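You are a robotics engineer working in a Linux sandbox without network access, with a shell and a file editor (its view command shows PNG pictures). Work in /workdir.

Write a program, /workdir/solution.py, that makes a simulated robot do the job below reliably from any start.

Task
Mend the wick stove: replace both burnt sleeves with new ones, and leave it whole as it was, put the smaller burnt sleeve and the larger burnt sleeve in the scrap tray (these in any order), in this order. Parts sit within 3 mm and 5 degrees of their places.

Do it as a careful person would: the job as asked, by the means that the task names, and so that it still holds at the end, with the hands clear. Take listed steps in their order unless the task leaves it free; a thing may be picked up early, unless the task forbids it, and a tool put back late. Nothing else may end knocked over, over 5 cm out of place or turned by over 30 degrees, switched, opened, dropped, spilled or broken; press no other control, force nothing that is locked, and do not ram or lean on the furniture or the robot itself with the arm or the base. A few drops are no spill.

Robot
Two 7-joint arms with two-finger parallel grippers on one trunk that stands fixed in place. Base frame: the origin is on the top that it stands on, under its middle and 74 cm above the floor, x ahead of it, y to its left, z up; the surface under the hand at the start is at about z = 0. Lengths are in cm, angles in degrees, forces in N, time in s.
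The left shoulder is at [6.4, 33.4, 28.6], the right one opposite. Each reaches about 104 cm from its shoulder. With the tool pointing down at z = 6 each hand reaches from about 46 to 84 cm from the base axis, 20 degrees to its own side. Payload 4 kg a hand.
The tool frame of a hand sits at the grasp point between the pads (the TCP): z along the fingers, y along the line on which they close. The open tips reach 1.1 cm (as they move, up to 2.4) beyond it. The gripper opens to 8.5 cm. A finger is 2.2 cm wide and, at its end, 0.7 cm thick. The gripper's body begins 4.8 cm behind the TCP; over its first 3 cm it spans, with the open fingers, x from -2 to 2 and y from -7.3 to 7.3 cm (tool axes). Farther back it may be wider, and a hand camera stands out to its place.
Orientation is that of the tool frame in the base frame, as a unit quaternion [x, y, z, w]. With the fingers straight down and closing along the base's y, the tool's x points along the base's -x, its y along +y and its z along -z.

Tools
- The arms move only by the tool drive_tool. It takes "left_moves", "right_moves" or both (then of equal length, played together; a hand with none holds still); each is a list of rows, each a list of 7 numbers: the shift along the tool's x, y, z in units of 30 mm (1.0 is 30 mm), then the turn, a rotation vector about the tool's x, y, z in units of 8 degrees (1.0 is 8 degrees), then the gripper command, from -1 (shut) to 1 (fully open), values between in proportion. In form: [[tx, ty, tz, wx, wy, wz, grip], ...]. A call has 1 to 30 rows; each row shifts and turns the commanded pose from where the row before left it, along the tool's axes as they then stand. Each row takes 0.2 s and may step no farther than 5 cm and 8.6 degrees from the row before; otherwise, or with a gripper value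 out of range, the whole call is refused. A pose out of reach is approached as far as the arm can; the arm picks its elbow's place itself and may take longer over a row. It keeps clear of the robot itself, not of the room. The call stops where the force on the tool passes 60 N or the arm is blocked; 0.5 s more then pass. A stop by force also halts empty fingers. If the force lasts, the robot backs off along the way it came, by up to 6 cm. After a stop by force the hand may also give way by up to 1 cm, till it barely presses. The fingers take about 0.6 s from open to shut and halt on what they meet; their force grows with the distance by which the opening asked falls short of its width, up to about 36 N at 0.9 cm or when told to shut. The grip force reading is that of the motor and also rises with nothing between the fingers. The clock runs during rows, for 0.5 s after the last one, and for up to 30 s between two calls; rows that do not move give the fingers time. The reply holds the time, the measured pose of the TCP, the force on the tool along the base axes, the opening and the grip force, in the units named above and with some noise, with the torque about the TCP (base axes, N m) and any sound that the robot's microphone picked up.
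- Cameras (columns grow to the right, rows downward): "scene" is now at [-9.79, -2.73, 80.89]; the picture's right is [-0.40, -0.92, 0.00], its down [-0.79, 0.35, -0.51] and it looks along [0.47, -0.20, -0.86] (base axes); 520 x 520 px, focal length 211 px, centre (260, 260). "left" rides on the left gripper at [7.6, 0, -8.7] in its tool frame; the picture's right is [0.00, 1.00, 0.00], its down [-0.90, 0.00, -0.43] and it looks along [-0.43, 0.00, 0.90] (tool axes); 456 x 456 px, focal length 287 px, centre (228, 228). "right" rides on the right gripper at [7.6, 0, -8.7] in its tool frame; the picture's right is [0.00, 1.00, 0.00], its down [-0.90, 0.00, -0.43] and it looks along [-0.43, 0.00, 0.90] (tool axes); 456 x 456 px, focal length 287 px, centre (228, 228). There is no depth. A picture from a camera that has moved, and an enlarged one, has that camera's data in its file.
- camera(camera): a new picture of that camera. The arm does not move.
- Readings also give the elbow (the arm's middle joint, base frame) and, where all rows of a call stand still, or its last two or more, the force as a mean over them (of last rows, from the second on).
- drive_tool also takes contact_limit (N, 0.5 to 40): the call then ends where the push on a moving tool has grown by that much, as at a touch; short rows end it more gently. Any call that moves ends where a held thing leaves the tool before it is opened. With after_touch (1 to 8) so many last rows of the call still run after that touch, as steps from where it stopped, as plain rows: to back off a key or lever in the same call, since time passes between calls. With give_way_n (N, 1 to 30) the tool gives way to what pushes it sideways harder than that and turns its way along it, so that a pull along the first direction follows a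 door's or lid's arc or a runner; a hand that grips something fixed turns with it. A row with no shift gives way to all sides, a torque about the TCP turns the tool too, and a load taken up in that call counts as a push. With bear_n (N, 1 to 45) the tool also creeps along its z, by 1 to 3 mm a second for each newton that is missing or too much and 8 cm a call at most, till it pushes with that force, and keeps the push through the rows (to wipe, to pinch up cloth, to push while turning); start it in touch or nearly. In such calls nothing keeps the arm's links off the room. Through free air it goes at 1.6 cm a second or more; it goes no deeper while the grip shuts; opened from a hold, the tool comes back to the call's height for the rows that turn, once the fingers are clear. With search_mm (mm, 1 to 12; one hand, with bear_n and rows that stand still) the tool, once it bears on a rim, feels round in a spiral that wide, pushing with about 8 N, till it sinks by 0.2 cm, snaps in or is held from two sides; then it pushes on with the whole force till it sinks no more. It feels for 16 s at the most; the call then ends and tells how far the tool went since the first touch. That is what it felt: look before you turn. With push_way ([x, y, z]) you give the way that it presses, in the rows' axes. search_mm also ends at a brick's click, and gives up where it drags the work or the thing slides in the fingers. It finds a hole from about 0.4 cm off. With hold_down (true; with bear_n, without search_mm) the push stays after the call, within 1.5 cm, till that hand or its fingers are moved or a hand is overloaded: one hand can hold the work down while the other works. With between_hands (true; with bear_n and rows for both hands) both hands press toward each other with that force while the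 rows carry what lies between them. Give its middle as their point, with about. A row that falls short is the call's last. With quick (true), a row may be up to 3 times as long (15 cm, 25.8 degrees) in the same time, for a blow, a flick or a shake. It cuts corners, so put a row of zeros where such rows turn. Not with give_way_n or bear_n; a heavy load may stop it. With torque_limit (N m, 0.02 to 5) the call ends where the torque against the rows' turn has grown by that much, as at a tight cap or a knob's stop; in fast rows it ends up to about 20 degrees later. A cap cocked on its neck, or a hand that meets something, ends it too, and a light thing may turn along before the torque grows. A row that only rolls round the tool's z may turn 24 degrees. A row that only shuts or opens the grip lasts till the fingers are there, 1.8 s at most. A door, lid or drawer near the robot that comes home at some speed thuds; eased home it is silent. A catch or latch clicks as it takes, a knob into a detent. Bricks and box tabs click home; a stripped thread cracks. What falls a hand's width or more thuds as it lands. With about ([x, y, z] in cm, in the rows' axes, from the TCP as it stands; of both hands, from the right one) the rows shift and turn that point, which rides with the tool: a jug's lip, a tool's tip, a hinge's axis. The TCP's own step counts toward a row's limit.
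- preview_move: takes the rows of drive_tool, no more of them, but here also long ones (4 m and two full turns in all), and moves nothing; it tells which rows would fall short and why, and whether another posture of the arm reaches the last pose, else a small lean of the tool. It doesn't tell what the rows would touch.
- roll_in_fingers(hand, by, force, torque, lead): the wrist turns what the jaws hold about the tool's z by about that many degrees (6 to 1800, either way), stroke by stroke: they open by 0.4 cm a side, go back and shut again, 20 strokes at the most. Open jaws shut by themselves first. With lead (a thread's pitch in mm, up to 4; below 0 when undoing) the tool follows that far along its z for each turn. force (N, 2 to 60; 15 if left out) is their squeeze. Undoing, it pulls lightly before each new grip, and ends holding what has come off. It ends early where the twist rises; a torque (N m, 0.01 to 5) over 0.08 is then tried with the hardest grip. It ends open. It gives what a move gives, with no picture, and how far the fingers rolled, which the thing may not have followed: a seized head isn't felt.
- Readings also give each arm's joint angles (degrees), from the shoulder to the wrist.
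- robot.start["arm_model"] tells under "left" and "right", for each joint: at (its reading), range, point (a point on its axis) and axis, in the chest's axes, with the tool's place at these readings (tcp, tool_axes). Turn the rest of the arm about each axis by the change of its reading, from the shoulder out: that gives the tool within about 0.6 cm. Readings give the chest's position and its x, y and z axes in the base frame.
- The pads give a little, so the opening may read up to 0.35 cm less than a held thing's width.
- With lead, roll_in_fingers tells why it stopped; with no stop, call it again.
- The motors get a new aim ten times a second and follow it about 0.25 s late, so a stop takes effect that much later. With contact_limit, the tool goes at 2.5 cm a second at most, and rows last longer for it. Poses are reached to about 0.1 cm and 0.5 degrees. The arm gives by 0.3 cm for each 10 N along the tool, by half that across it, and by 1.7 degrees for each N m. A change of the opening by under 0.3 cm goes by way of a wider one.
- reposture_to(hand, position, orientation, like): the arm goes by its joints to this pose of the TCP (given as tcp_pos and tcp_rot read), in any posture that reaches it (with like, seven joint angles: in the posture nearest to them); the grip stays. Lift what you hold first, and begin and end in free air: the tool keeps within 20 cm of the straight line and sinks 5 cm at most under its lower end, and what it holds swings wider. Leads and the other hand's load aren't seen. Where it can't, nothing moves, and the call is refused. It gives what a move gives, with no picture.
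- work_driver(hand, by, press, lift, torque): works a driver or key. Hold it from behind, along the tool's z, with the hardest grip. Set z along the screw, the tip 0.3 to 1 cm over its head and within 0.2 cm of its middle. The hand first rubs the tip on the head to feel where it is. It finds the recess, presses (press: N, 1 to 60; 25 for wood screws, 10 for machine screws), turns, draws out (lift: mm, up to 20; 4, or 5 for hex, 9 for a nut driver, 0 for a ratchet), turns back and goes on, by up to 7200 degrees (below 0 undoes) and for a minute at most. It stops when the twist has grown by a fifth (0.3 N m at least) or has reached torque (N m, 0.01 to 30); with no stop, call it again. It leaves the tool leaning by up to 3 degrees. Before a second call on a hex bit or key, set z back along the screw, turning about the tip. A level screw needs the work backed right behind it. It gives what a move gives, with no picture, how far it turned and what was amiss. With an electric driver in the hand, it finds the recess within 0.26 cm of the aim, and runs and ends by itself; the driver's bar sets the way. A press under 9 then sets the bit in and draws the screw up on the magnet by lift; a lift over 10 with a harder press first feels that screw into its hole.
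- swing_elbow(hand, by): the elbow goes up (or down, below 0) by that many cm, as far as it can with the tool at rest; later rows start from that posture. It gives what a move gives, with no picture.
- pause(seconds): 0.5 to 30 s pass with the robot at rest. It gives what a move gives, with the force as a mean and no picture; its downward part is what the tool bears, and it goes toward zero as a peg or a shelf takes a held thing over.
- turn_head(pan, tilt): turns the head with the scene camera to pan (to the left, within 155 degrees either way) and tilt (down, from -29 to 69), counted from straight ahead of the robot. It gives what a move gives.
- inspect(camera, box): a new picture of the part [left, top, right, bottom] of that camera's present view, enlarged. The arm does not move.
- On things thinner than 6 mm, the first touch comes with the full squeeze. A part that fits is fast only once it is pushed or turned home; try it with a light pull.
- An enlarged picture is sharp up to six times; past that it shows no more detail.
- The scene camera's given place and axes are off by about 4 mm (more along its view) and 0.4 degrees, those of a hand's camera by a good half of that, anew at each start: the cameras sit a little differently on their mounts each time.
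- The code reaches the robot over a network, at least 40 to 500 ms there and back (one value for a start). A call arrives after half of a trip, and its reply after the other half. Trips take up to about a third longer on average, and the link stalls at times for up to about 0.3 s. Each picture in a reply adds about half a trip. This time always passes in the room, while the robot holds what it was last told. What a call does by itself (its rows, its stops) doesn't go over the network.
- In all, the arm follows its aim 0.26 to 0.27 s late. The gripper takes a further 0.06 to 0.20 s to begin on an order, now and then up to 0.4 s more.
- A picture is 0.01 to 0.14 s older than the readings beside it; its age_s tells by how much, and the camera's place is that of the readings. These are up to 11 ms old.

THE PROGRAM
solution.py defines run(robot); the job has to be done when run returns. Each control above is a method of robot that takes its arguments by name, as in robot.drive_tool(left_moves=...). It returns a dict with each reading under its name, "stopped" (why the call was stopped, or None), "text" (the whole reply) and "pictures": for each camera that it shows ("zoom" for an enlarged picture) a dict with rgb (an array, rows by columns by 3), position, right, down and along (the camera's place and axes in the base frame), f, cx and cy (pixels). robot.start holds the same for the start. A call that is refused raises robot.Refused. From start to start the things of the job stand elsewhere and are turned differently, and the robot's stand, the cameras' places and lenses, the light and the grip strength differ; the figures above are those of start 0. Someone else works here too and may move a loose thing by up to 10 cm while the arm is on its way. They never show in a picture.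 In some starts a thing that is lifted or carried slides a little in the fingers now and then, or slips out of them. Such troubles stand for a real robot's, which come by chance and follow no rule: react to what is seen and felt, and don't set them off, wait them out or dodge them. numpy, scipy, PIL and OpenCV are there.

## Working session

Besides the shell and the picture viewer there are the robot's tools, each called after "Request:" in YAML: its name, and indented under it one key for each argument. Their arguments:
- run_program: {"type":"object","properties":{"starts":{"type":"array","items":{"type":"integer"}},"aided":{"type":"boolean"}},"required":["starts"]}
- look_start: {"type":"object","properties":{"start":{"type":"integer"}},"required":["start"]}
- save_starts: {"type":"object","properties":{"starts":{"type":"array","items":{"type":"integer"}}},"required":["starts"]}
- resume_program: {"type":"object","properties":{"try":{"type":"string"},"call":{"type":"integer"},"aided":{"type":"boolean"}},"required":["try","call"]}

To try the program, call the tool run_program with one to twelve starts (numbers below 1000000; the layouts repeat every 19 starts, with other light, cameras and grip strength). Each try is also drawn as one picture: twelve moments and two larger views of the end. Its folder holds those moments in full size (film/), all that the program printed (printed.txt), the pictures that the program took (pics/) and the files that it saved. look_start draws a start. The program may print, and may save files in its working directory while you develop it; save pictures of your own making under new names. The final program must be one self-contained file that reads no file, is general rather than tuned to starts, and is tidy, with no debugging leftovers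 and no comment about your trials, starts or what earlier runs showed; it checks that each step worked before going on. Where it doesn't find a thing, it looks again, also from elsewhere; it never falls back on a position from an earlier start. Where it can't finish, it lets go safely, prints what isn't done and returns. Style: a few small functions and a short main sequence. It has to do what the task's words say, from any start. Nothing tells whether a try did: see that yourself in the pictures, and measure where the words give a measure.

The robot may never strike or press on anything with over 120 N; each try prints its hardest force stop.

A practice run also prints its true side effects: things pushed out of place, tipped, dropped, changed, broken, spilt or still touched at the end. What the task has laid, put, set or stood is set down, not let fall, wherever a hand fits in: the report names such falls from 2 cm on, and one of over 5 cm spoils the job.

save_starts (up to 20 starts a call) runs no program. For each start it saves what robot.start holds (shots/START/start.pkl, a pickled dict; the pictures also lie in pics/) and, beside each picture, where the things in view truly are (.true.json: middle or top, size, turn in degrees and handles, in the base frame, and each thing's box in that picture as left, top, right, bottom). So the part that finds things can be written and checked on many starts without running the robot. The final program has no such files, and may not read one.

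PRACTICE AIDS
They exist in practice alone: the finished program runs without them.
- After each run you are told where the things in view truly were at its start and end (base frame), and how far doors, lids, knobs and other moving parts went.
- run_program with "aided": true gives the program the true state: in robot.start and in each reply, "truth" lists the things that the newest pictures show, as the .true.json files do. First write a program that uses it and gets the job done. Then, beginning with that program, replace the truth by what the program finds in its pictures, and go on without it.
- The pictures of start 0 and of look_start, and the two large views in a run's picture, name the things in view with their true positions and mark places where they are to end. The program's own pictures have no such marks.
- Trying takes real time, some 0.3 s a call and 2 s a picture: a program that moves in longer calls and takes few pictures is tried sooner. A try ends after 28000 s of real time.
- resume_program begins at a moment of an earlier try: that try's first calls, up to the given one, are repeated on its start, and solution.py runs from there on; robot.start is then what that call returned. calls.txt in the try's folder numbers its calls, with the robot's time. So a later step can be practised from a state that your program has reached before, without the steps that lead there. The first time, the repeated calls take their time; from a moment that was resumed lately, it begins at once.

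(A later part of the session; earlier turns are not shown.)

```bash
cd /workdir; cat dev/p3.py; cat dev/hooks.py; cat dev/rp.py
```

```text
# ---------------------------------------------------------------- what stands where

TALL = 28.0   # height allowed for whatever is neither bare table nor a known thing
COLOURS = {"steel": ((-0.3, -0.2), (0.12, 0.35)), "rust": ((0.12, 0.0), (1.0, 0.8)),
           "brass": ((-0.1, 0.3), (0.7, 2.5)), "red": ((0.25, -0.2), (2.0, 0.6)), "any": ((-9, -9), (9, 9))}


@dataclass(eq=False)
class Thing:
    name: str
    shape: Shape
    colour: str
    place: np.ndarray = None   # where it was last seen or put

    @property
    def points(self):
        return carry(self.place, self.shape.edges[::3, 0])


def sightings(view, thing, around, radius):
    """Agreements and poses of what looks like the thing near a pose, the best first."""
    shape, (low, high) = thing.shape, COLOURS[thing.colour]
    turns = range(0, 180, 15) if shape is TRAY else [0]
    hits = sorted((hit for turn in turns for hit in scan(view, shape, around @ pose(yaw=turn), radius)),
                  key=lambda hit: -hit[0])
    found = []
    for _, place in hits[:5]:
        turned = [place @ pose(yaw=wrap(turn, shape.period)) for turn in np.arange(0, shape.period, 2.0)]
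        place = max(turned, key=lambda option: view.agreement(shape, option[None]), default=place)
        score, place = refine(view, shape, place)
        tint = view.tint(shape, place)
        if score > shape.least and (low < tint).all() and (tint < high).all():
            found.append((score, place))
    return sorted(found, key=lambda hit: -hit[0])


class Bench:
    """The table, the things on it, and the hand that works there."""

    def __init__(self):
        self.stove, self.tray = Thing("stove", BODY, "any"), Thing("scrap tray", TRAY, "red")
        self.support, self.spreader = Thing("pan support", SUPPORT, "any"), Thing("flame spreader", SPREADER, "brass")
        self.burnt_small, self.burnt_large, self.new_small, self.new_large = (
            Thing(f"{size} {state} sleeve", shape, colour) for state, colour in (("burnt", "rust"), ("new", "steel"))
            for size, shape in (("smaller", SMALL), ("larger", LARGE)))
        self.things = list(vars(self).values())
        self.table = np.zeros(CELLS.shape[:2], bool)
        self.hand, self.held, self.hold = None, None, None

    def standing(self, but=None):
        return [thing for thing in self.things if thing.place is not None and thing not in (but, self.held)]

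    def seat(self, thing):
        return moved(self.stove.place, thing.shape.seat * UP)

    def in_stove(self, thing):
        return norm(thing.place[:3, 3] - self.seat(thing)[:3, 3]) < 2

    def note(self, view):
        """Add the bare table that a view shows to the map."""
        likely = self.table | (distance_from(self.stove.place[:, 3]) < 18) | (distance_from(0 * UP) < 14)
        self.table |= bare_table(view, likely)
        return view

    def look(self):
        return self.note(self.hand.look())

    def taken(self):
        return np.any([footprint(thing.points) for thing in self.standing()], 0)

    def unknown(self):
        """Cells where something tall may stand: all but the bare table and the known things."""
        return ndimage.binary_opening(~self.table & (distance_to(self.taken()) > 2), np.ones((4, 4)))

    def obstacles(self, but=None):
        """The tops of upright columns that stand for everything in the way."""
        unknown = self.unknown() & (distance_to(self.table) < 12)
        return np.vstack([CELLS[unknown][::2] + TALL * UP] + [thing.points for thing in self.standing(but)])

    def balls(self, tool, gap):
        """The hand and what it holds as balls: middles and radii."""
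        balls = hand_balls(gap)
        if self.held:
            load = carry(self.hold, self.held.shape.edges[::23, 0])
            balls = np.vstack([balls, np.c_[load, np.zeros(len(load))]])
        return carry(tool, balls[:, :3]), balls[:, 3]

    def easiest(self, tools, gap, but=None):
        """Of some tool poses, the one that is in reach, has room, and is nearest to upright."""
        columns, balls = self.obstacles(but), hand_balls(gap)
        columns = columns[norm(columns[:, :2] - tools[0][:2, 3], axis=1) < 35]

        def effort(tool):
            apart = carry(tool, balls[:, :3])[:, None] - columns
            apart[..., 2] = np.maximum(apart[..., 2], 0)
            room = (norm(apart, axis=2).min(1, initial=99) - balls[:, 3]).clip(max=2.5)
            turn, joint = self.hand.roll_to(tool)
            return (5 * abs(self.hand.overreach(tool)) + 0.2 * max(abs(joint) - 120, 0) + 0.002 * abs(turn)
                    + 0.002 * abs(joint) + 0.15 * tilt(tool @ FLIP) - room.min() - 2 * room.mean())

        return min(tools, key=effort)

    def travel(self, goal):
        """Take the hand to a pose, over whatever stands on the way."""
        hand, start = self.hand, self.hand.pose
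        turn = hand.roll_to(goal)[0]
        rest = Rotation.from_matrix((inv(pose(yaw=turn) @ start) @ goal)[:3, :3])
        nearest = min(28, *(norm(end[:2, 3] - hand.shoulder[:2]) for end in (start, goal)))
        columns, path, needs = self.obstacles(), [], [start[2, 3]]
        for share in np.linspace(0, 1, int(max(norm((goal - start)[:2, 3]) / 3, abs(turn) / 7.5)) + 2):
            tool = pose(yaw=turn * share) @ start
            tool[:3, :3] = tool[:3, :3] @ (rest ** share).as_matrix()
            tool[:, 3] = start[:, 3] + share * (goal - start)[:, 3]
            out = tool[:2, 3] - hand.shoulder[:2]
            tool[:2, 3] += out * max(nearest / norm(out) - 1, 0)
            middles, radii = self.balls(tool, hand.gap)
            near = norm(middles[:, None, :2] - columns[:, :2], axis=2) < radii[:, None] + 2
            needs.append(tool[2, 3] + ((near * columns[:, 2]).max(1) + 3 + radii - middles[:, 2]).max())
            path.append(tool)
        needs.append(goal[2, 3])
        heights = np.minimum(np.maximum.accumulate(needs), np.maximum.accumulate(needs[::-1])[::-1])
        heights = ndimage.maximum_filter1d(heights, 3)[1:-1]
        path = [hand.leaned(moved(tool, (height - tool[2, 3]) * UP)) for tool, height in zip(path, heights)]
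        if not hand.move(*path, hand.leaned(goal)):
            raise Mishap("the arm was stopped on its way")


def survey(robot, bench):
    """Find the stove, the tray and the new sleeves, choose a hand and check its camera."""
    hands = [Hand(robot, side) for side in ("left", "right")]
    view = find_stove(robot, bench, hands[0])
    loose = [bench.tray, bench.new_large, bench.new_small]
    for thing in loose:
        recognise(bench, thing, [view])
    hands.sort(key=lambda hand: max(norm(thing.place[:3, 3] - hand.shoulder) for thing in bench.standing()))
    bench.hand, idle = hands
    out = (idle.pose[:3, 3] - idle.shoulder) * [1, 1, 0]
    idle.move(moved(idle.pose, idle.shoulder + 34 * out / norm(out) + 24 * UP - idle.pose[:3, 3]))
    bench.hand.reading = idle.reading
    views = [view] + calibrate(bench)
    views += look_round(bench, np.mean([thing.place[:3, 3] for thing in loose if thing.place is not None]
                                       or [tool_pose(robot.start, bench.hand.side)[:3, 3]], 0))
    for thing in loose:
        if not recognise(bench, thing, views):
            search(bench, thing)
    bench.table |= distance_to(bench.taken()) <= 2


def find_stove(robot, bench, hand):
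    """Place the stove and its parts from the head's picture, and return that view."""
    pan = robot.start["head pan, tilt"][0]
    for swing in (0, 30, -30):
        if swing:
            robot.turn_head(pan=pan + swing, tilt=55)
        view = hand.overview()
        for _, ring in sightings(view, bench.support, pose(30, 0, SUPPORT.seat), 70):
            body = moved(ring, -SUPPORT.seat * UP)
            if view.tint(SPREADER, moved(body, SPREADER.seat * UP))[1] > COLOURS["brass"][0][1]:
                put_together(bench, body)
                return bench.note(view)
    raise Mishap("the stove is not to be seen")


def put_together(bench, body):
    bench.stove.place = body
    for thing in (bench.support, bench.spreader, bench.burnt_small, bench.burnt_large):
        thing.place = bench.seat(thing)


def calibrate(bench):
    """See the pan support from several sides; that gives the camera's true mounting and the stove's pose."""
    hand, ring, views, rings = bench.hand, bench.support.place, [], []
    side = np.sign(hand.roll_to(hand.pose)[1]) or 1
    for turn, aside, height in ((110, 3, 20), (110, 0, 9), (0, -3, 10), (-110, 2, 9)):
        tool = pose(*ring[:3, 3], hand.bearing(ring) + side * turn) @ pose(-1, aside, height) @ FLIP
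        bench.travel(tool)
        view = bench.look()
        for _, ring in sightings(view, bench.support, ring, 4 if views else 12)[:1]:
            views.append(view)
            rings.append(ring)
    if len(views) < 3:
        raise Mishap("the hand's camera does not find the stove")
    ring = moved(ring, np.mean(rings, 0)[:3, 3] - ring[:3, 3])

    def model(x):
        return [view.frame @ inv(pose(*x[:6])) @ inv(view.frame) @ ring @ pose(*x[6:]) for view in views]

    for _ in range(2):
        x = fit(views, SUPPORT, model, [0.3, 0.3, 0.3, 0.3, 0.3, 0.3, 1, 1, 0, 3])
        hand.mount, ring = hand.mount @ pose(*x[:6]), ring @ pose(*x[6:])
        for view in views:
            view.frame = view.frame @ pose(*x[:6])
    put_together(bench, moved(ring, -SUPPORT.seat * UP))
    return views


def look_round(bench, middle):
    """Views of the table from high above a point, to three sides, and from the head."""
    hand, views = bench.hand, []
    side = np.sign(hand.roll_to(hand.pose)[1]) or 1
    out = np.clip(norm((middle - hand.shoulder)[:2]), 26, 48)
    for turn in (115, 0, -115):
        bench.travel(pose(*hand.shoulder[:2], 44, heading(middle - hand.shoulder)) @ pose(out, yaw=side * turn) @ FLIP)
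        views.append(bench.look())
    return views + [bench.note(hand.overview())]


def recognise(bench, thing, views):
    """Place a thing where the views agree best that it stands on the table."""
    others = np.any([footprint(other.points) for other in bench.standing(but=thing)], 0)

    def on_table(place):
        apart = distance_from(place[:, 3])
        around = abs(apart - thing.shape.radius - 3) < 2
        return around.any() and bench.table[around].mean() > 0.3 and not others[apart < 1].any()

    def votes(place):
        return sum(max([score for score, other in hits if norm((other - place)[:, 3]) < 1.5], default=0) ** 2
                   for hits in seen)

    seen = [[hit for hit in sightings(view, thing, pose(30, 0), 80) if on_table(hit[1])] for view in views]
    best = max((hit for hits in seen for hit in hits), key=lambda hit: votes(hit[1]) + 0.1 * hit[0], default=None)
    if best:
        thing.place = best[1]
    return best is not None


def search(bench, thing):
    """Look for a thing from above each of the known things in turn."""
    for near in sorted(bench.standing(), key=lambda other: other is not thing)[:3]:
        if recognise(bench, thing, look_round(bench, near.place[:3, 3])):
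            return
    raise Mishap(f"the {thing.name} is not to be found")


# ---------------------------------------------------------------- picking and placing

def grip_pose(shape, lean=0.0):
    """The tool's pose in the frame of the thing that it grips."""
    return pose(shape.grip[0], 0, shape.grip[1], pitch=lean) @ FLIP


def alike(bench, thing, place):
    """The poses that are as good as place; in the stove, those with the hand between the posts."""
    if norm(place[:3, 3] - bench.seat(thing)[:3, 3]) < 2 and not thing.shape.period:
        place = place @ pose(yaw=heading(bench.stove.place[:, 0]) - heading(place[:, 0]))
        return [place @ pose(yaw=turn) for turn in (0, 120, 240)]
    return [place @ pose(yaw=turn) for turn in np.arange(0, 360, thing.shape.period or 15)]


def grasp_for(bench, thing):
    leans = (0, 6, -6, 12, -12, 20, -20) if thing.shape in (SMALL, LARGE) else (0,)
    tools = [place @ grip_pose(thing.shape, lean) for place in alike(bench, thing, thing.place) for lean in leans]
    return bench.easiest(tools, opening_for(thing), but=thing)


def opening_for(thing):
    return min(thing.shape.width + 2.0, FULL_OPEN)


def spot(bench, thing, radius):
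    """Take a picture and place the thing anew if it shows within radius; how far it was off, or None."""
    found = sightings(bench.look(), thing, thing.place, 1.5 if bench.in_stove(thing) and thing is not bench.stove else radius)
    if not found:
        return None
    before, thing.place = thing.place, found[0][1]
    return norm((thing.place - before)[:, 3])


def pick(bench, thing):
    """Look at the thing from close by, grip it and lift it clear."""
    hand = bench.hand
    for _ in range(5):
        bench.travel(moved(grasp_for(bench, thing), 9 * UP))
        off = spot(bench, thing, 13)
        if off is None:
            search(bench, thing)
        elif off < 1.5:
            break
    else:
        raise Mishap(f"the {thing.name} is not where it seemed to be")
    grasp = grasp_for(bench, thing)
    hand.opening = opening_for(thing)
    bench.travel(moved(grasp, 7.5 * UP))
    hand.settle(moved(grasp, (thing.shape.height - thing.shape.grip[1] + 3.2) * UP))
    if not hand.move(grasp, step=0.5, contact_limit=4):
        raise Mishap(f"the fingers met something on their way to the {thing.name}")
    hand.settle(grasp)
    hand.grip(0)
    facing = heading((inv(thing.place) @ grasp)[:, 0])
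    bench.held, bench.hold = thing, inv(hand.pose) @ thing.place @ pose(yaw=facing)
    check_hold(bench)
    if not hand.move(moved(hand.pose, 1.5 * UP), step=0.4, contact_limit=10):
        raise Mishap(f"the {thing.name} does not come free")


def check_hold(bench):
    """Feel that the thing is still in the fingers, and see how it sits there."""
    hand, thing = bench.hand, bench.held
    if abs(hand.gap - thing.shape.width) > 0.45:
        raise Mishap(f"the {thing.name} is not in the fingers")
    view = hand.look()
    slides = np.array([hand.pose @ pose(x, 0, z, pitch=pitch) @ bench.hold for x, z, pitch in product(
        np.linspace(-0.8, 0.8, 11), np.linspace(-0.6, 2.2, 15), np.linspace(-12, 12, 13))])
    likely = slides[np.argsort(-view.agreement(thing.shape, slides))[:3]]
    score, place = max((refine(view, thing.shape, option, loose=True) for option in [hand.pose @ bench.hold, *likely]),
                       key=lambda hit: hit[0])
    if score < thing.shape.least:
        raise Mishap(f"the {thing.name} sits badly in the fingers")
    bench.hold = inv(hand.pose) @ place


def hover(bench, places, height=2.0):
    """Bring the held thing exactly above the handiest of some poses; the tool pose that would put it there."""
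    hand = bench.hand
    tool = bench.easiest([place @ inv(bench.hold) for place in places], opening_for(bench.held))
    place = tool @ bench.hold
    bench.travel(moved(tool, 4 * UP))
    for _ in range(3):
        check_hold(bench)
        before, tool = tool, place @ inv(bench.hold)
        hand.settle(moved(tool, height * UP))
        if norm((tool - before)[:, 3]) < 0.3:
            break
    return tool


def lower(bench, tool):
    """Lower the held thing till it rests at the height where it should."""
    hand = bench.hand
    hand.settle(moved(tool, 1.5 * UP))
    for force in (3.5, 7):
        hand.move(moved(tool, -0.5 * UP), step=0.2, contact_limit=force)
        if hand.pose[2, 3] - tool[2, 3] < 0.25:
            return True
    return False


def release(bench):
    hand, thing = bench.hand, bench.held
    thing.place, bench.held = hand.pose @ bench.hold, None
    hand.grip(opening_for(thing))
    hand.move(hand.leaned(moved(hand.pose, 9 * UP)), step=1.5)


def put(bench, places):
    """Set the held thing down at one of some poses, let go, and see that it stands there."""
    hand, thing = bench.hand, bench.held
    for _ in range(3):
        tool = hover(bench, places)
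        if lower(bench, tool):
            break
        hand.move(moved(hand.pose, 2 * UP), step=0.5)
    else:
        raise Mishap(f"the {thing.name} does not go down")
    release(bench)
    thing.place = tool @ bench.hold
    off = spot(bench, thing, 13)
    if off is None or off > 0.3:
        raise Mishap(f"the {thing.name} does not stand where it was put")


def free_place(bench, shape):
    """The handiest place on the bare table with room for a shape and for the hand."""
    hand = bench.hand
    room = distance_to(~bench.table | bench.taken()) - shape.radius
    headroom = distance_to(bench.unknown() | footprint(bench.stove.points))
    known = [thing.place[:3, 3] for thing in bench.standing()] + list(hand.shoulders.values())
    astray = distance_to(footprint(np.array(known)))
    idle = min((tool_pose(hand.reading, side)[:3, 3] for side in hand.shoulders if side != hand.side), key=norm)
    worth = (room.clip(max=5.5) + 3 * room.clip(max=2.5) + 0.5 * headroom.clip(max=13) - 0.02 * astray
             - (astray - 22).clip(0) - (abs(distance_from(hand.shoulder) - 47) - 16).clip(0)
             + 0.5 * distance_from(idle).clip(max=24) - 0.03 * distance_from(bench.stove.place[:, 3]))
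    best = np.unravel_index(worth.argmax(), worth.shape)
    if room[best] < 1.5:
        raise Mishap("there is no room on the table")
    return pose(*CELLS[best])


def turned(place):
    return [place @ pose(yaw=turn) for turn in range(0, 360, 15)]


def peer_at(bench, places):
    """Hold the camera straight above where the held thing is to go, so that it looks past it."""
    tool = bench.easiest([place @ inv(bench.hold) for place in places], opening_for(bench.held))
    back = places[0][:2, 3] - carry(tool, [[7.6, 0, -8.7]])[0, :2]
    bench.travel(moved(tool, [*back, 14]))


def set_aside(bench, thing):
    """Set the held thing down on a part of the table that a fresh look shows to be bare."""
    for _ in range(4):
        place = free_place(bench, thing.shape)
        peer_at(bench, turned(place))
        bench.look()
        return put(bench, turned(place))


def fit_in(bench, thing):
    """Set the held thing on its seat in the stove."""
    peer_at(bench, alike(bench, thing, bench.seat(thing)))
    if spot(bench, bench.stove, 3) is None:
        raise Mishap("the stove is not where it was")
    put(bench, alike(bench, thing, bench.seat(thing)))


def scrap(bench, thing):
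    """Stand the held sleeve in its half of the scrap tray."""
    def places():
        return turned(bench.tray.place @ pose(4.5 if thing.shape is SMALL else -4, 0, 0.4))

    peer_at(bench, turned(bench.tray.place))
    if spot(bench, bench.tray, 13) is None:
        search(bench, bench.tray)
    put(bench, places())


def run(robot):
    bench = Bench()
    steps = [(thing, set_aside) for thing in (bench.support, bench.spreader, bench.burnt_large, bench.burnt_small)]
    steps += [(thing, fit_in) for thing in (bench.new_small, bench.new_large, bench.spreader, bench.support)]
    steps += [(thing, scrap) for thing in (bench.burnt_small, bench.burnt_large)]
    try:
        survey(robot, bench)
        for thing, action in steps:
            pick(bench, thing)
            action(bench, thing)
    except (Mishap, robot.Refused) as why:
        print("Not done:", why)


# ======== development hooks
import pickle as _pk, time as _tm, traceback as _tb
_LOG=open('log.txt','w'); _REC=[]; _S={'n':0,'truth':None,'depth':0}
def _log(*a): _LOG.write(' '*_S['depth']+' '.join(map(str,a))+'\n'); _LOG.flush()
def _P(p):
    if isinstance(p,np.ndarray) and p.shape==(4,4): return '<%.2f %.2f %.2f|%.1f %.1f %.1f>'%(*p[:3,3],*Rotation.from_matrix(p[:3,:3]).as_euler('ZYX',degrees=True))
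    if isinstance(p,Thing): return p.name
    if isinstance(p,float): return '%.2f'%p
    if isinstance(p,(list,tuple)): return '['+' '.join(_P(q) for q in p[:2])+']'
    if isinstance(p,(Bench,View,Hand,Shape)) or hasattr(p,'drive_tool'): return ''
    return getattr(p,'__name__',None) or str(p)[:60]
class _Rob:
    def __init__(s,r): s._r=r; s.start=r.start; s.Refused=r.Refused; _REC.append(('start',{},s._strip(r.start)))
    def _strip(s,o):
        o=dict(o); o['pictures']={c:{**p,'rgb':cv2.imencode('.png',p['rgb'])[1]} for c,p in o.get('pictures',{}).items()}; return o
    def __getattr__(s,n):
        def f(**k):
            o=getattr(s._r,n)(**k); _REC.append((n,k,s._strip(o))); _S['n']+=1
            if o.get('pictures') and o.get('truth'): _S['truth']=o['truth']
            h='left' if 'left_moves' in k or k.get('hand')=='left' else 'right'
            if 'clock' in o:
                ex=[x[:170] for x in o['text'].split('\n') if not x.startswith(('left_','right_','clock','chest','head','stops so')) and 'joints allow' not in x]
                _log('#%d'%_S['n'],n[:5],'t',o['clock'],_P(tool_pose(o,h)@FLIP),'F',o[h+'_force'],'gap',o[h+'_finger_gap'],'J7',o[h+'_joint angles'][6],k.get('contact_limit',''),*['TOUCH' if 'as much as was asked' in x else '!! '+x for x in ex])
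            else: _log('#%d'%_S['n'],n,k.get('camera',o['text'][:200]))
            return o
        return f
def _trace(holder,name,after=None):
    g=globals(); f=g.get(name) if holder is None else getattr(holder,name,None)
    if f is None: return
    def w(*a,**k):
        quiet=name in('sightings','free_place')
        if not quiet: _log('>',name,*map(_P,a))
        _S['depth']+=1
        try: o=f(*a,**k)
        except Mishap as e:
            if not hasattr(e,'seen'): e.seen=1; _log('MISHAP',e); print('mishap #%d'%_S['n'],e)
            raise
        finally: _S['depth']-=1
        if o is not None or after: _log('<',name,_P(o),after(o,*a) if after else '')
        return o
    w.__name__=name; w.__doc__=f.__doc__
    if holder is None: g[name]=w
    else: setattr(holder,name,w)
def _err(th,pl):
    T=[t for t in _S['truth'] or [] if 'centre' in t and t['name'] in th.name and ('sleeve' not in th.name or abs(min(t['size'])-th.shape.width)<.3)]
    if not T: return ''
    return 'err %s tilt %s'%(np.round(carry(pl,[th.shape.height/2*UP])[0]-T[0]['centre'],2),T[0]['tilt'])
for _n in 'survey calibrate search pick hover lower release put set_aside fit_in scrap spot recover stand_up transfer let_go'.split(): _trace(None,_n)
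_trace(None,'free_place'); _trace(Bench,'travel')
_trace(None,'recognise',lambda o,b,t,*a:_P(t.place))
_trace(None,'sightings',lambda o,v,t,*a:t.name+(' tint %s %s'%(v.tint(t.shape,o[0][1]).round(2),_err(t,o[0][1])) if o else ''))
_trace(None,'check_hold',lambda o,b,*a:b.held.name+' '+_P(FLIP@b.hold)+' '+_err(b.held,b.hand.pose@b.hold))
_trace(None,'put_together',lambda o,b,*a:'mount '+_P(b.hand.mount) if b.hand else '')
_run=run
def run(robot):
    t=_tm.process_time()
    try: _run(_Rob(robot))
    except Exception: _log(_tb.format_exc()); print(_tb.format_exc()[-600:])
    finally: _log('cpu',_tm.process_time()-t); _pk.dump(_REC,open('rec.pkl','wb'))
"""tools on a recorded run"""
import sys,glob,time,pickle,os,re; sys.path.insert(0,'/workdir/dev')
for f in ('p1','p2','p3'): exec(open(f'/workdir/dev/{f}.py').read())
def rec(d):
    return pickle.load(open(glob.glob(f'/workdir/runs/{d}/rec.pkl')[0],'rb'))
def full(o):
    o=dict(o); o['pictures']={c:{**p,'rgb':cv2.imdecode(p['rgb'],1)} for c,p in o['pictures'].items()}; return o
def mount_of(d):
    m=re.findall(r'mount <(.*)>',open(glob.glob(f'/workdir/runs/{d}/log.txt')[0]).read())
    return pose(*map(float,m[-1].replace('|',' ').split())) if m else np.eye(4)
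def hand_at(R,n,side):
    class R0: start=R[0][2]
    h=Hand(R0,side); h.reading=[r[2] for r in R[:n+1] if 'clock' in r[2]][-1]; return h
def view_at(R,n,mount=np.eye(4)):
    cam=R[n][1]['camera']; h=hand_at(R,n,cam if cam!='scene' else 'right')
    v=View(list(full(R[n][2])['pictures'].values())[0],list(h.arm_solids(cam)),mount if cam!='scene' else np.eye(4)); v.truth=R[n][2].get('truth'); v.hand=h; return v
def draw(v,items=(),k=1.0,text=''):
    im=(255*(v.rgb/255)**.8).astype('u1')
    if items: im[cv2.morphologyEx(v.open,cv2.MORPH_GRADIENT,np.ones((2,2)))>0]=(0,160,255)
    im=cv2.resize(im,None,fx=k,fy=k,interpolation=cv2.INTER_AREA)
    for sh,pl in items:
        for u in v.project(carry(pl,v.outline(sh,pl)[0])): cv2.circle(im,tuple(((u+.5)*k*16-8).astype(int)),8,(255,0,255),-1,cv2.LINE_AA,4)
    cv2.putText(im,text,(4,14),0,.5,(255,255,0),1,cv2.LINE_AA)
    return im
def sheet(ims,cols,f='/tmp/a.png'):
    ims=[cv2.resize(i,ims[0].shape[1::-1],interpolation=cv2.INTER_AREA) for i in ims]; ims+=[0*ims[0]]*(-len(ims)%cols)
    cv2.imwrite(f,np.vstack([np.hstack(ims[i:i+cols]) for i in range(0,len(ims),cols)])[...,::-1])
def P(p): return '<%.2f %.2f %.2f|%.1f %.1f %.1f>'%(*p[:3,3],*Rotation.from_matrix(p[:3,:3]).as_euler('ZYX',degrees=True))
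if __name__=='__main__':
    ims=[]
    for a in sys.argv[1:]:
        if not a.isdigit(): R=rec(a); d=a; continue
        n=[i for i in range(int(a),len(R)) if R[i][0] in('camera','inspect')][0]
        ims.append(draw(view_at(R,n),k=.8,text=f'{d} #{n}'))
    sheet(ims,min(4,len(ims)))
```

```bash
cd /workdir; cat runs/007_start0/log.txt | cut -c1-190 | head -150; ls runs/007_start0 runs/007_start0/film
```

```text
> survey  
 #1 camera scene
 < sightings [[0.44 <12.02 -10.87 19.60|-15.9 0.0 0.0>]] pan support tint [0.04 0.21] err [-0.68 -0.97  0.  ] tilt 0
 > put_together  <12.02 -10.87 0.00|-15.9 0.0 0.0>
 < put_together None 
 > recognise  scrap tray []
  < sightings [[0.85 <82.04 -64.97 0.00|46.6 0.0 0.0>] [0.83 <82.00 -64.99 -0.00|45.7 0.0 0.0>]] scrap tray tint [0.48 0.47] err [ 49.14 -40.27  -0.  ] tilt 0
 < recognise False None
 > recognise  larger new sleeve []
  < sightings [[0.84 <63.26 -35.48 0.00|0.0 0.0 0.0>]] larger new sleeve tint [0.03 0.17] err [-0.34 -0.48  0.  ] tilt 0
 < recognise False None
 > recognise  smaller new sleeve []
  < sightings [[0.44 <61.77 -35.72 0.00|0.0 0.0 0.0>] [0.43 <97.53 -47.51 0.00|0.0 0.0 0.0>]] smaller new sleeve tint [0.03 0.17] err [23.47 16.98  0.  ] tilt 0
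 < recognise False None
 #2 drive t 15.4 <26.79 6.12 52.86|-180.0 0.1 0.1> F [-0.1, -0.4, 0.5] gap 8.53 J7 125.7 
 > calibrate 
  > travel  <12.89 -7.83 39.60|-34.4 0.0 180.0>
   #3 drive t 20.7 <12.84 -7.94 39.58|-34.4 -0.0 -0.1> F [-0.4, 0.0, 0.0] gap 8.54 J7 -109.1 
  #4 camera right
  < sightings [[0.63 <11.84 -10.89 19.60|-14.9 0.0 0.0>]] pan support tint [0.01 0.17] err [-0.86 -0.99  0.  ] tilt 0
  > travel  <11.02 -10.33 28.60|-34.0 0.0 180.0>
   #5 drive t 24.9 <11.18 -10.22 28.68|-34.1 0.1 0.2> F [0.1, 0.0, -0.6] gap 8.54 J7 -111.3 
  #6 camera right
  < sightings [[0.62 <11.81 -10.82 19.60|-15.0 0.0 0.0>]] pan support tint [0.   0.13] err [-0.89 -0.92  0.  ] tilt 0
  > travel  <14.48 -12.51 29.60|76.1 0.0 180.0>
   #7 drive t 30.1 <14.33 -12.55 29.51|76.4 0.1 0.1> F [-0.5, -0.1, 0.6] gap 8.54 J7 2.2 
  #8 camera right
  < sightings [[0.65 <12.23 -10.71 19.60|-14.9 0.0 0.0>]] pan support tint [0.01 0.12] err [-0.47 -0.81  0.  ] tilt 0
  > travel  <13.41 -12.61 28.60|-174.8 0.0 -180.0>
   #9 drive t 35.4 <13.52 -12.54 28.59|-174.6 0.1 -0.2> F [0.5, -0.3, 0.4] gap 8.54 J7 101.2 
  #10 camera right
  < sightings [[0.63 <11.99 -10.32 19.60|-14.8 0.0 0.0>]] pan support tint [0.   0.13] err [-0.71 -0.42  0.  ] tilt 0
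  > put_together  <11.99 -10.60 0.00|-15.4 0.0 0.0>
  < put_together None mount <-0.20 -0.14 0.10|0.4 -0.3 -0.2>
 < calibrate [ ] 
 > travel  <43.26 -45.38 44.00|97.2 0.0 180.0>
  #11 drive t 42.7 <43.13 -45.55 44.16|97.1 0.2 0.3> F [-0.1, -0.4, -0.5] gap 8.54 J7 90.2 
 #12 camera right
 > travel  <43.26 -45.38 44.00|-17.8 0.0 180.0>
  #13 drive t 47.5 <43.37 -45.28 44.03|-17.9 -0.2 0.3> F [0.8, 0.7, -0.2] gap 8.54 J7 -8.8 
 #14 camera right
 > travel  <43.26 -45.38 44.00|-132.8 0.0 180.0>
  #15 drive t 52.2 <43.19 -45.37 44.02|-133.0 -0.4 0.3> F [-0.3, 0.4, 0.4] gap 8.54 J7 -118.5 
 #16 camera right
 #17 camera scene
 > recognise  scrap tray [ ]
  < sightings [[0.85 <82.04 -64.97 0.00|46.6 0.0 0.0>] [0.83 <82.00 -64.99 -0.00|45.7 0.0 0.0>]] scrap tray tint [0.48 0.47] 
  < sightings [[0.57 <-11.30 -29.49 0.00|134.8 0.0 0.0>] [0.56 <-10.91 -29.89 0.00|134.7 0.0 0.0>]] scrap tray tint [0.5  0.33] 
  < sightings [[0.75 <-12.80 -27.58 0.00|134.7 0.0 0.0>] [0.61 <-17.04 -27.56 -0.00|44.7 0.0 0.0>]] scrap tray tint [0.49 0.34] 
  < sightings [[0.95 <32.50 -24.80 0.00|2.9 0.0 0.0>] [0.79 <32.38 -22.68 0.00|2.9 0.0 0.0>]] scrap tray tint [0.71 0.16] 
  < sightings [[0.73 <32.72 -24.75 0.00|1.5 0.0 0.0>] [0.69 <32.37 -24.75 0.00|1.3 0.0 0.0>]] scrap tray tint [0.85 0.2 ] 
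  < sightings [[0.58 <5.86 -51.05 0.00|44.5 0.0 0.0>] [0.56 <5.89 -46.81 -0.00|134.6 0.0 0.0>]] scrap tray tint [0.49 0.33] 
  < sightings [[0.93 <33.25 -25.22 -0.00|2.9 0.0 0.0>] [0.93 <33.26 -25.22 0.00|2.9 0.0 0.0>]] scrap tray tint [0.87 0.22] 
  < sightings [[0.92 <33.18 -25.33 0.00|3.0 0.0 0.0>] [0.91 <33.18 -25.33 0.00|3.0 0.0 0.0>]] scrap tray tint [0.89 0.22] 
  < sightings [[0.82 <32.28 -24.75 0.00|3.1 0.0 0.0>] [0.71 <81.79 -64.81 0.00|44.5 0.0 0.0>]] scrap tray tint [0.83 0.21] 
 < recognise True <32.50 -24.80 0.00|2.9 0.0 0.0>
 > recognise  larger new sleeve [ ]
  < sightings [[0.84 <63.26 -35.48 0.00|0.0 0.0 0.0>]] larger new sleeve tint [0.03 0.17] err [-0.34 -0.48  0.  ] tilt 0
  < sightings [[0.46 <1.29 -11.54 0.00|0.0 0.0 0.0>] [0.38 <14.37 -14.22 0.00|0.0 0.0 0.0>]] larger new sleeve tint [0.01 0.11] err [-62.31  23.46   0.  ] tilt 0
  < sightings [[0.41 <-12.59 1.84 0.00|0.0 0.0 0.0>] [0.39 <-0.27 -8.85 0.00|0.0 0.0 0.0>]] larger new sleeve tint [-0.04 -0.02] err [-76.19  36.84   0.  ] tilt 0
  < sightings [[0.37 <15.79 -21.26 0.00|0.0 0.0 0.0>] [0.36 <1.83 -13.30 0.00|0.0 0.0 0.0>]] larger new sleeve tint [0.01 0.1 ] err [-47.81  13.74   0.  ] tilt 0
  < sightings [[0.38 <55.09 -20.94 0.00|0.0 0.0 0.0>] [0.36 <55.88 -0.07 0.00|0.0 0.0 0.0>]] larger new sleeve tint [-0.19  0.31] err [-8.51 14.06  0.  ] tilt 0
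  < sightings [[0.65 <63.65 -35.02 0.00|0.0 0.0 0.0>] [0.65 <63.65 -35.02 0.00|0.0 0.0 0.0>]] larger new sleeve tint [0.   0.13] err [ 0.05 -0.02  0.  ] tilt 0
  < sightings [[0.65 <63.82 -35.23 0.00|0.0 0.0 0.0>] [0.43 <-12.55 3.31 0.00|0.0 0.0 0.0>]] larger new sleeve tint [0.   0.12] err [ 0.22 -0.23  0.  ] tilt 0
  < sightings [[0.82 <63.64 -35.10 0.00|0.0 0.0 0.0>] [0.52 <66.37 -7.08 0.00|0.0 0.0 0.0>]] larger new sleeve tint [0.   0.13] err [ 0.04 -0.1   0.  ] tilt 0
  < sightings [[0.84 <63.26 -35.47 0.00|0.0 0.0 0.0>] [0.41 <37.76 -54.34 0.00|0.0 0.0 0.0>]] larger new sleeve tint [0.03 0.17] err [-0.34 -0.47  0.  ] tilt 0
 < recognise True <63.26 -35.47 0.00|0.0 0.0 0.0>
 > recognise  smaller new sleeve [ ]
  < sightings [[0.44 <61.77 -35.72 0.00|0.0 0.0 0.0>] [0.43 <97.53 -47.51 0.00|0.0 0.0 0.0>]] smaller new sleeve tint [0.03 0.17] err [23.47 16.98  0.  ] tilt 0
  < sightings [[0.46 <-11.25 43.86 0.00|0.0 0.0 0.0>]] smaller new sleeve tint [0.   0.15] err [-49.55  96.56   0.  ] tilt 0
  < sightings [[0.44 <-11.38 2.52 0.00|0.0 0.0 0.0>] [0.42 <-4.24 26.44 0.00|0.0 0.0 0.0>]] smaller new sleeve tint [-0.05 -0.03] err [-49.68  55.22   0.  ] tilt 0
  < sightings [[0.36 <-10.64 -34.84 0.00|0.0 0.0 0.0>]] smaller new sleeve tint [0.12 0.17] err [-48.94  17.86   0.  ] tilt 0
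  < sightings [[0.52 <35.08 1.31 0.00|0.0 0.0 0.0>] [0.41 <48.56 -30.78 0.00|0.0 0.0 0.0>]] smaller new sleeve tint [0.03 0.18] err [-3.22 54.01  0.  ] tilt 0
  < sightings [[0.68 <38.26 -52.46 0.00|0.0 0.0 0.0>] [0.67 <38.26 -52.44 0.00|0.0 0.0 0.0>]] smaller new sleeve tint [0.   0.13] err [-0.04  0.24  0.  ] tilt 0
  < sightings [[0.66 <38.36 -52.56 0.00|0.0 0.0 0.0>] [0.41 <39.86 -51.82 0.00|0.0 0.0 0.0>]] smaller new sleeve tint [0.   0.12] err [0.06 0.14 0.  ] tilt 0
  < sightings [[0.74 <38.28 -52.52 0.00|0.0 0.0 0.0>] [0.74 <38.27 -52.51 0.00|0.0 0.0 0.0>]] smaller new sleeve tint [0.02 0.08] err [-0.02  0.18  0.  ] tilt 0
  < sightings [[0.65 <37.91 -53.20 0.00|0.0 0.0 0.0>] [0.44 <61.73 -35.73 0.00|0.0 0.0 0.0>]] smaller new sleeve tint [0.04 0.17] err [-0.39 -0.5   0.  ] tilt 0
 < recognise True <38.28 -52.52 0.00|0.0 0.0 0.0>
> pick  pan support
 > travel  <14.98 -11.43 31.30|-15.4 0.0 180.0>
  #18 drive t 87.8 <14.88 -11.49 31.32|-15.2 0.1 0.2> F [-0.2, -0.4, 0.2] gap 8.54 J7 -35.4 
 > spot  pan support 13
  #19 camera right
  < sightings [[0.63 <11.97 -10.58 19.60|-15.3 0.0 0.0>]] pan support tint [0.   0.13] err [-0.73 -0.68  0.  ] tilt 0
 < spot 0.04 
 > travel  <14.96 -11.39 29.80|-15.3 0.0 180.0>
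  #20 drive t 90.6 <14.93 -11.51 29.81|-15.3 -0.2 0.1> F [0.7, 0.9, 0.2] gap 2.85 J7 -34.9 
 #21 drive t 92.6 <14.89 -11.40 24.89|-15.2 -0.1 0.0> F [0.7, 0.8, -1.4] gap 2.85 J7 -33.9 
 #22 drive t 93.7 <14.93 -11.30 24.79|-15.2 0.4 0.1> F [0.1, 0.2, 0.0] gap 2.85 J7 -33.7 
 #23 drive t 94.7 <14.98 -11.45 24.79|-15.7 -0.1 0.0> F [0.1, -0.2, -0.5] gap 2.85 J7 -34.0 
 #24 drive t 96.5 <15.01 -11.38 22.31|-15.2 -0.1 -0.1> F [-0.3, -1.6, 0.0] gap 2.85 J7 -32.6 4
 #25 drive t 97.5 <14.89 -11.34 22.20|-15.2 -0.1 -0.1> F [0.3, -0.2, -0.5] gap 2.85 J7 -32.7 
 #26 drive t 98.6 <14.97 -11.46 22.29|-15.2 0.5 -0.1> F [0.1, 0.1, 0.2] gap 2.85 J7 -32.3 
 #27 drive t 100.0 <14.97 -11.46 22.30|-15.2 0.5 -0.1> F [1.4, -1.9, 2.3] gap 0.78 J7 -32.3 
 > check_hold 
  #28 camera right
 < check_hold None pan support <-3.11 0.01 -2.73|-0.5 -0.5 0.0> err [-0.76 -0.63 -0.01] tilt 0
 #29 drive t 102.6 <15.02 -11.51 23.83|-15.2 0.3 -0.0> F [-1.2, 0.5, -2.5] gap 0.78 J7 -33.3 10
> set_aside  pan support
 < free_place <55.00 -52.00 0.00|0.0 0.0 0.0> 
 > travel  <48.32 -48.22 16.70|-29.6 0.5 180.0>
  #30 drive t 108.2 <48.18 -48.11 16.79|-29.5 0.5 0.2> F [0.1, -0.4, -3.1] gap 0.78 J7 -29.5 
 #31 camera right
 > put  [<55.00 -52.00 0.00|0.0 0.0 0.0> <55.00 -52.00 0.00|15.0 0.0 0.0>]
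  > hover  [<55.00 -52.00 0.00|0.0 0.0 0.0> <55.00 -52.00 0.00|15.0 0.0 0.0>]
   > travel  <57.73 -53.55 6.70|-29.6 0.5 180.0>
    #32 drive t 111.2 <57.58 -53.70 6.73|-30.0 0.5 -0.3> F [0.7, 0.1, -3.5] gap 0.78 J7 -29.9 
   > check_hold 
    #33 camera right
   < check_hold None pan support <-3.10 0.01 -2.73|-0.4 -0.5 0.0> err [-0.93 -0.43  0.03] tilt 0
   #34 drive t 113.4 <57.72 -53.56 4.58|-29.4 0.4 0.2> F [0.3, 0.5, -2.4] gap 0.78 J7 -29.7 
   #35 drive t 114.4 <57.72 -53.55 4.70|-29.5 0.7 -0.2> F [-0.2, -0.4, -3.6] gap 0.78 J7 -29.9 
  < hover <57.71 -53.55 2.70|-29.6 0.5 -180.0> 
  > lower  <57.71 -53.55 2.70|-29.6 0.5 -180.0>
   #36 drive t 115.5 <57.75 -53.60 4.19|-29.9 0.6 0.3> F [0.8, 0.7, -2.8] gap 0.78 J7 -30.3 
   #37 drive t 118.2 <57.79 -53.58 2.71|-29.4 0.3 -0.1> F [0.7, -0.6, -2.5] gap 0.78 J7 -30.9 3.5 TOUCH
  < lower True 
  > release 
   #38 drive t 119.6 <57.78 -53.57 2.72|-29.4 0.4 -0.1> F [0.3, -0.2, -0.1] gap 2.85 J7 -30.9 
   #39 drive t 121.8 <57.65 -53.45 11.68|-29.4 0.3 -0.1> F [0.2, -0.4, -0.6] gap 2.85 J7 -28.0 
  > spot  pan support 13
   #40 camera right
   < sightings [[0.74 <55.11 -52.07 0.00|-29.7 0.0 0.0>] [0.37 <56.13 -52.14 0.00|-37.3 0.0 0.0>]] pan support tint [0.02 0.1 ] err [-0.89 -0.47 -0.  ] tilt 0
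  < spot 0.13 
> pick  flame spreader
 > travel  <11.99 -10.60 29.20|-15.4 0.0 180.0>
  #41 drive t 131.8 <12.09 -10.80 29.31|-15.4 -0.0 -0.1> F [0.1, 0.1, -0.1] gap 2.85 J7 -107.0 
  #42 drive t 132.6 <12.13 -10.80 29.31|-15.4 -0.0 -0.1> F [-0.5, 0.3, 0.5] gap 2.85 J7 -106.9 
 > spot  flame spreader 13
  #43 camera right
  < sightings [[0.88 <12.00 -10.61 16.20|-15.4 0.0 0.0>] [0.39 <13.59 -10.80 16.20|-15.4 0.0 0.0>]] flame spreader tint [0.25 1.07] err [ 0.   -0.01 -0.05] tilt 0
 < spot 0.01 
 > travel  <12.00 -10.61 27.70|-15.4 0.0 180.0>
  #44 drive t 134.6 <12.03 -10.55 27.65|-15.4 -0.0 -0.1> F [-0.6, 0.1, -0.2] gap 3.42 J7 -105.6 
 #45 drive t 136.7 <11.95 -10.66 22.08|-15.4 -0.1 0.2> F [-0.3, 0.0, 0.3] gap 3.42 J7 -100.9 
 #46 drive t 138.3 <12.01 -10.55 20.20|-15.4 -0.1 0.2> F [0.2, 0.4, 0.2] gap 3.42 J7 -96.9 4
 #47 drive t 139.3 <11.98 -10.62 20.22|-15.3 -0.0 -0.2> F [-0.6, -0.1, -0.3] gap 3.42 J7 -96.3 
 #48 drive t 140.8 <11.98 -10.62 20.22|-15.3 -0.0 -0.2> F [0.3, 0.6, -0.5] gap 1.35 J7 -96.2 
 > check_hold 
  #49 camera right
 < check_hold None flame spreader <-0.04 -0.02 -4.01|-0.2 1.8 -0.6> err [-0.02  0.06 -0.04] tilt 0
 #50 drive t 142.8 <12.01 -10.58 21.69|-15.4 -0.0 -0.2> F [-0.5, -0.1, 0.3] gap 1.35 J7 -98.7 10
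> set_aside  flame spreader
 < free_place <37.00 -40.00 0.00|0.0 0.0 0.0> 
 > travel  <29.95 -38.04 18.01|-14.8 -1.8 -179.4>
  #51 drive t 147.7 <30.07 -38.02 17.78|-14.7 -1.8 0.5> F [-0.7, 0.2, -1.1] gap 1.35 J7 -53.0 
 #52 camera right
 > put  [<37.00 -40.00 0.00|0.0 0.0 0.0> <37.00 -40.00 0.00|15.0 0.0 0.0>]
  > hover  [<37.00 -40.00 0.00|0.0 0.0 0.0> <37.00 -40.00 0.00|15.0 0.0 0.0>]
   > travel  <36.94 -40.06 8.01|30.2 -1.8 -179.4>
runs/007_start0:
calls.txt
film
film.png
log.txt
pics
printed.txt
rec.pkl
solution.py

runs/007_start0/film:
00_0s.png
01_15s.png
02_30s.png
03_43s.png
04_53s.png
05_94s.png
06_114s.png
07_132s.png
08_148s.png
09_169s.png
10_191s.png
11_204s.png
```

View /workdir/start0/pics/000_scene.png

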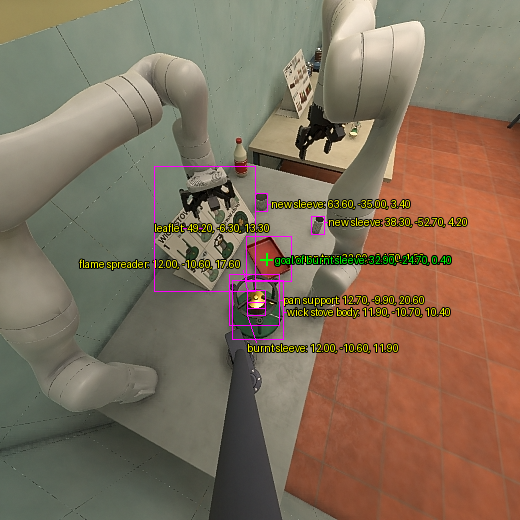

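```bash
cd /workdir; tail -62 runs/007_start0/log.txt | cut -c1-170 | grep -v '> travel'; grep -n camera runs/007_start0/log.txt | tail -6; python3 dev/rp.py 007_start0 12 14 16 17 62 70 74 85
```

```text
   #55 drive t 153.1 <37.13 -40.08 5.94|30.0 -0.4 0.0> F [0.6, 0.0, -0.6] gap 1.35 J7 -26.3 
   #56 drive t 154.1 <37.04 -40.03 5.92|30.0 -0.1 0.4> F [-1.0, -0.2, 0.4] gap 1.35 J7 -25.8 
  < hover <37.01 -40.03 3.97|30.2 -0.1 -179.7> 
  > lower  <37.01 -40.03 3.97|30.2 -0.1 -179.7>
   #57 drive t 155.1 <36.93 -39.97 5.43|30.5 -0.1 0.4> F [0.5, -0.7, 0.1] gap 1.35 J7 -26.2 
   #58 drive t 156.2 <36.97 -40.14 5.54|30.0 -0.1 0.4> F [-0.4, 0.3, -1.0] gap 1.35 J7 -26.2 
   #59 drive t 157.2 <37.02 -40.01 5.42|30.5 0.3 0.1> F [0.1, -0.2, -1.0] gap 1.35 J7 -26.5 
   #60 drive t 159.7 <36.98 -39.94 4.04|30.0 -0.4 0.0> F [0.4, 0.1, 1.1] gap 1.35 J7 -29.6 3.5 TOUCH
  < lower True 
  > release 
   #61 drive t 161.2 <36.98 -39.94 4.04|30.0 -0.4 0.0> F [0.5, -0.8, 0.1] gap 3.45 J7 -29.6 
   #62 drive t 163.2 <37.04 -39.98 12.89|30.0 -0.4 0.0> F [1.2, -0.5, 0.7] gap 3.45 J7 -17.3 
  > spot  flame spreader 13
   #63 camera right
   < sightings [[0.90 <36.98 -39.93 0.00|30.0 0.0 0.0>]] flame spreader tint [0.14 0.76] err [-0.02 -0.03 -0.05] tilt 0
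  < spot 0.07 
> pick  larger burnt sleeve
  #64 drive t 168.8 <12.01 -10.70 22.59|104.7 -0.1 -0.1> F [0.7, 0.4, -0.2] gap 3.45 J7 -5.0 
 > spot  larger burnt sleeve 13
  #65 camera right
  < sightings [[0.72 <11.97 -10.63 8.50|-15.4 0.0 0.0>] [0.35 <12.95 -12.13 8.50|-15.4 0.0 0.0>]] larger burnt sleeve tint [0.4  0.33] err [-0.03 -0.03  0.  ] tilt 0
 < spot 0.03 
  #66 drive t 171.1 <11.94 -10.61 20.74|104.5 -0.1 -0.1> F [-0.3, 0.8, -0.2] gap 8.03 J7 1.1 
 #67 drive t 172.5 <11.95 -10.65 18.57|104.5 0.0 -0.2> F [-0.8, 0.3, -0.3] gap 8.03 J7 9.1 
 #68 drive t 178.2 <12.00 -10.66 13.24|104.5 -0.1 -0.1> F [-0.2, -0.1, 0.0] gap 8.03 J7 35.7 4
 #69 drive t 179.2 <11.85 -10.59 13.24|105.0 -0.1 0.4> F [-0.1, 0.3, -0.7] gap 8.03 J7 36.7 
 #70 drive t 180.3 <12.04 -10.66 13.33|104.5 0.3 0.0> F [-0.2, 0.9, -0.1] gap 8.03 J7 35.3 
 #71 drive t 181.3 <11.93 -10.63 13.32|104.5 -0.1 -0.3> F [-0.1, -0.1, 0.1] gap 8.03 J7 34.7 
 #72 drive t 183.2 <11.94 -10.62 13.32|104.5 -0.2 -0.3> F [-0.6, -0.2, 0.4] gap 5.91 J7 34.7 
 > check_hold 
  #73 camera right
 < check_hold None larger burnt sleeve <-0.03 0.03 -4.78|0.1 0.2 0.0> err [-0.08 -0.03  0.04] tilt 0
 #74 drive t 185.3 <11.96 -10.62 14.77|104.5 -0.2 -0.3> F [0.5, 0.2, 0.2] gap 5.91 J7 32.7 10
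> set_aside  larger burnt sleeve
 < free_place <-5.00 20.00 0.00|0.0 0.0 0.0> 
  #75 drive t 190.7 <-3.08 12.63 18.69|105.0 -0.3 0.2> F [-0.1, 1.2, -0.5] gap 5.91 J7 7.1 
 #76 camera right
 > put  [<-5.00 20.00 0.00|0.0 0.0 0.0> <-5.00 20.00 0.00|15.0 0.0 0.0>]
  > hover  [<-5.00 20.00 0.00|0.0 0.0 0.0> <-5.00 20.00 0.00|15.0 0.0 0.0>]
    #77 drive t 193.9 <-4.98 19.99 8.70|105.0 -0.2 -0.1> F [-0.3, -0.4, 0.2] gap 5.91 J7 7.7 
   > check_hold 
    #78 camera right
   < check_hold None larger burnt sleeve <-0.06 0.06 -4.89|0.1 0.0 0.3> err [-0.   -0.08 -0.09] tilt 0
   #79 drive t 195.6 <-4.94 20.12 7.06|105.0 0.1 -0.5> F [-0.4, 0.5, -0.3] gap 5.91 J7 5.6 
   #80 drive t 196.7 <-5.01 20.05 6.95|105.0 0.1 -0.5> F [0.1, 0.1, -0.7] gap 5.91 J7 5.5 
  < hover <-4.98 20.07 4.89|104.9 -0.0 179.7> 
  > lower  <-4.98 20.07 4.89|104.9 -0.0 179.7>
   #81 drive t 197.7 <-4.98 20.07 6.36|105.0 -0.3 -0.0> F [0.6, 0.6, -0.4] gap 5.91 J7 5.9 
   #82 drive t 200.4 <-5.06 20.08 4.84|105.0 0.1 -0.5> F [0.7, -1.3, 0.5] gap 5.91 J7 4.1 3.5 TOUCH
  < lower True 
  > release 
   #83 drive t 201.7 <-5.07 20.08 4.84|105.0 0.1 -0.5> F [-0.1, -0.3, -0.7] gap 8.05 J7 4.1 
   #84 drive t 203.9 <-5.07 20.05 13.87|105.0 0.1 -0.5> F [-0.2, -0.7, 0.8] gap 8.05 J7 3.6 
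  > spot  larger burnt sleeve 13
   #85 camera right
   < sightings [] larger burnt sleeve
  MISHAP the larger burnt sleeve does not stand where it was put
cpu 219.681779275
168:   #63 camera right
175:  #65 camera right
187:  #73 camera right
194: #76 camera right
200:    #78 camera right
213:   #85 camera right
```

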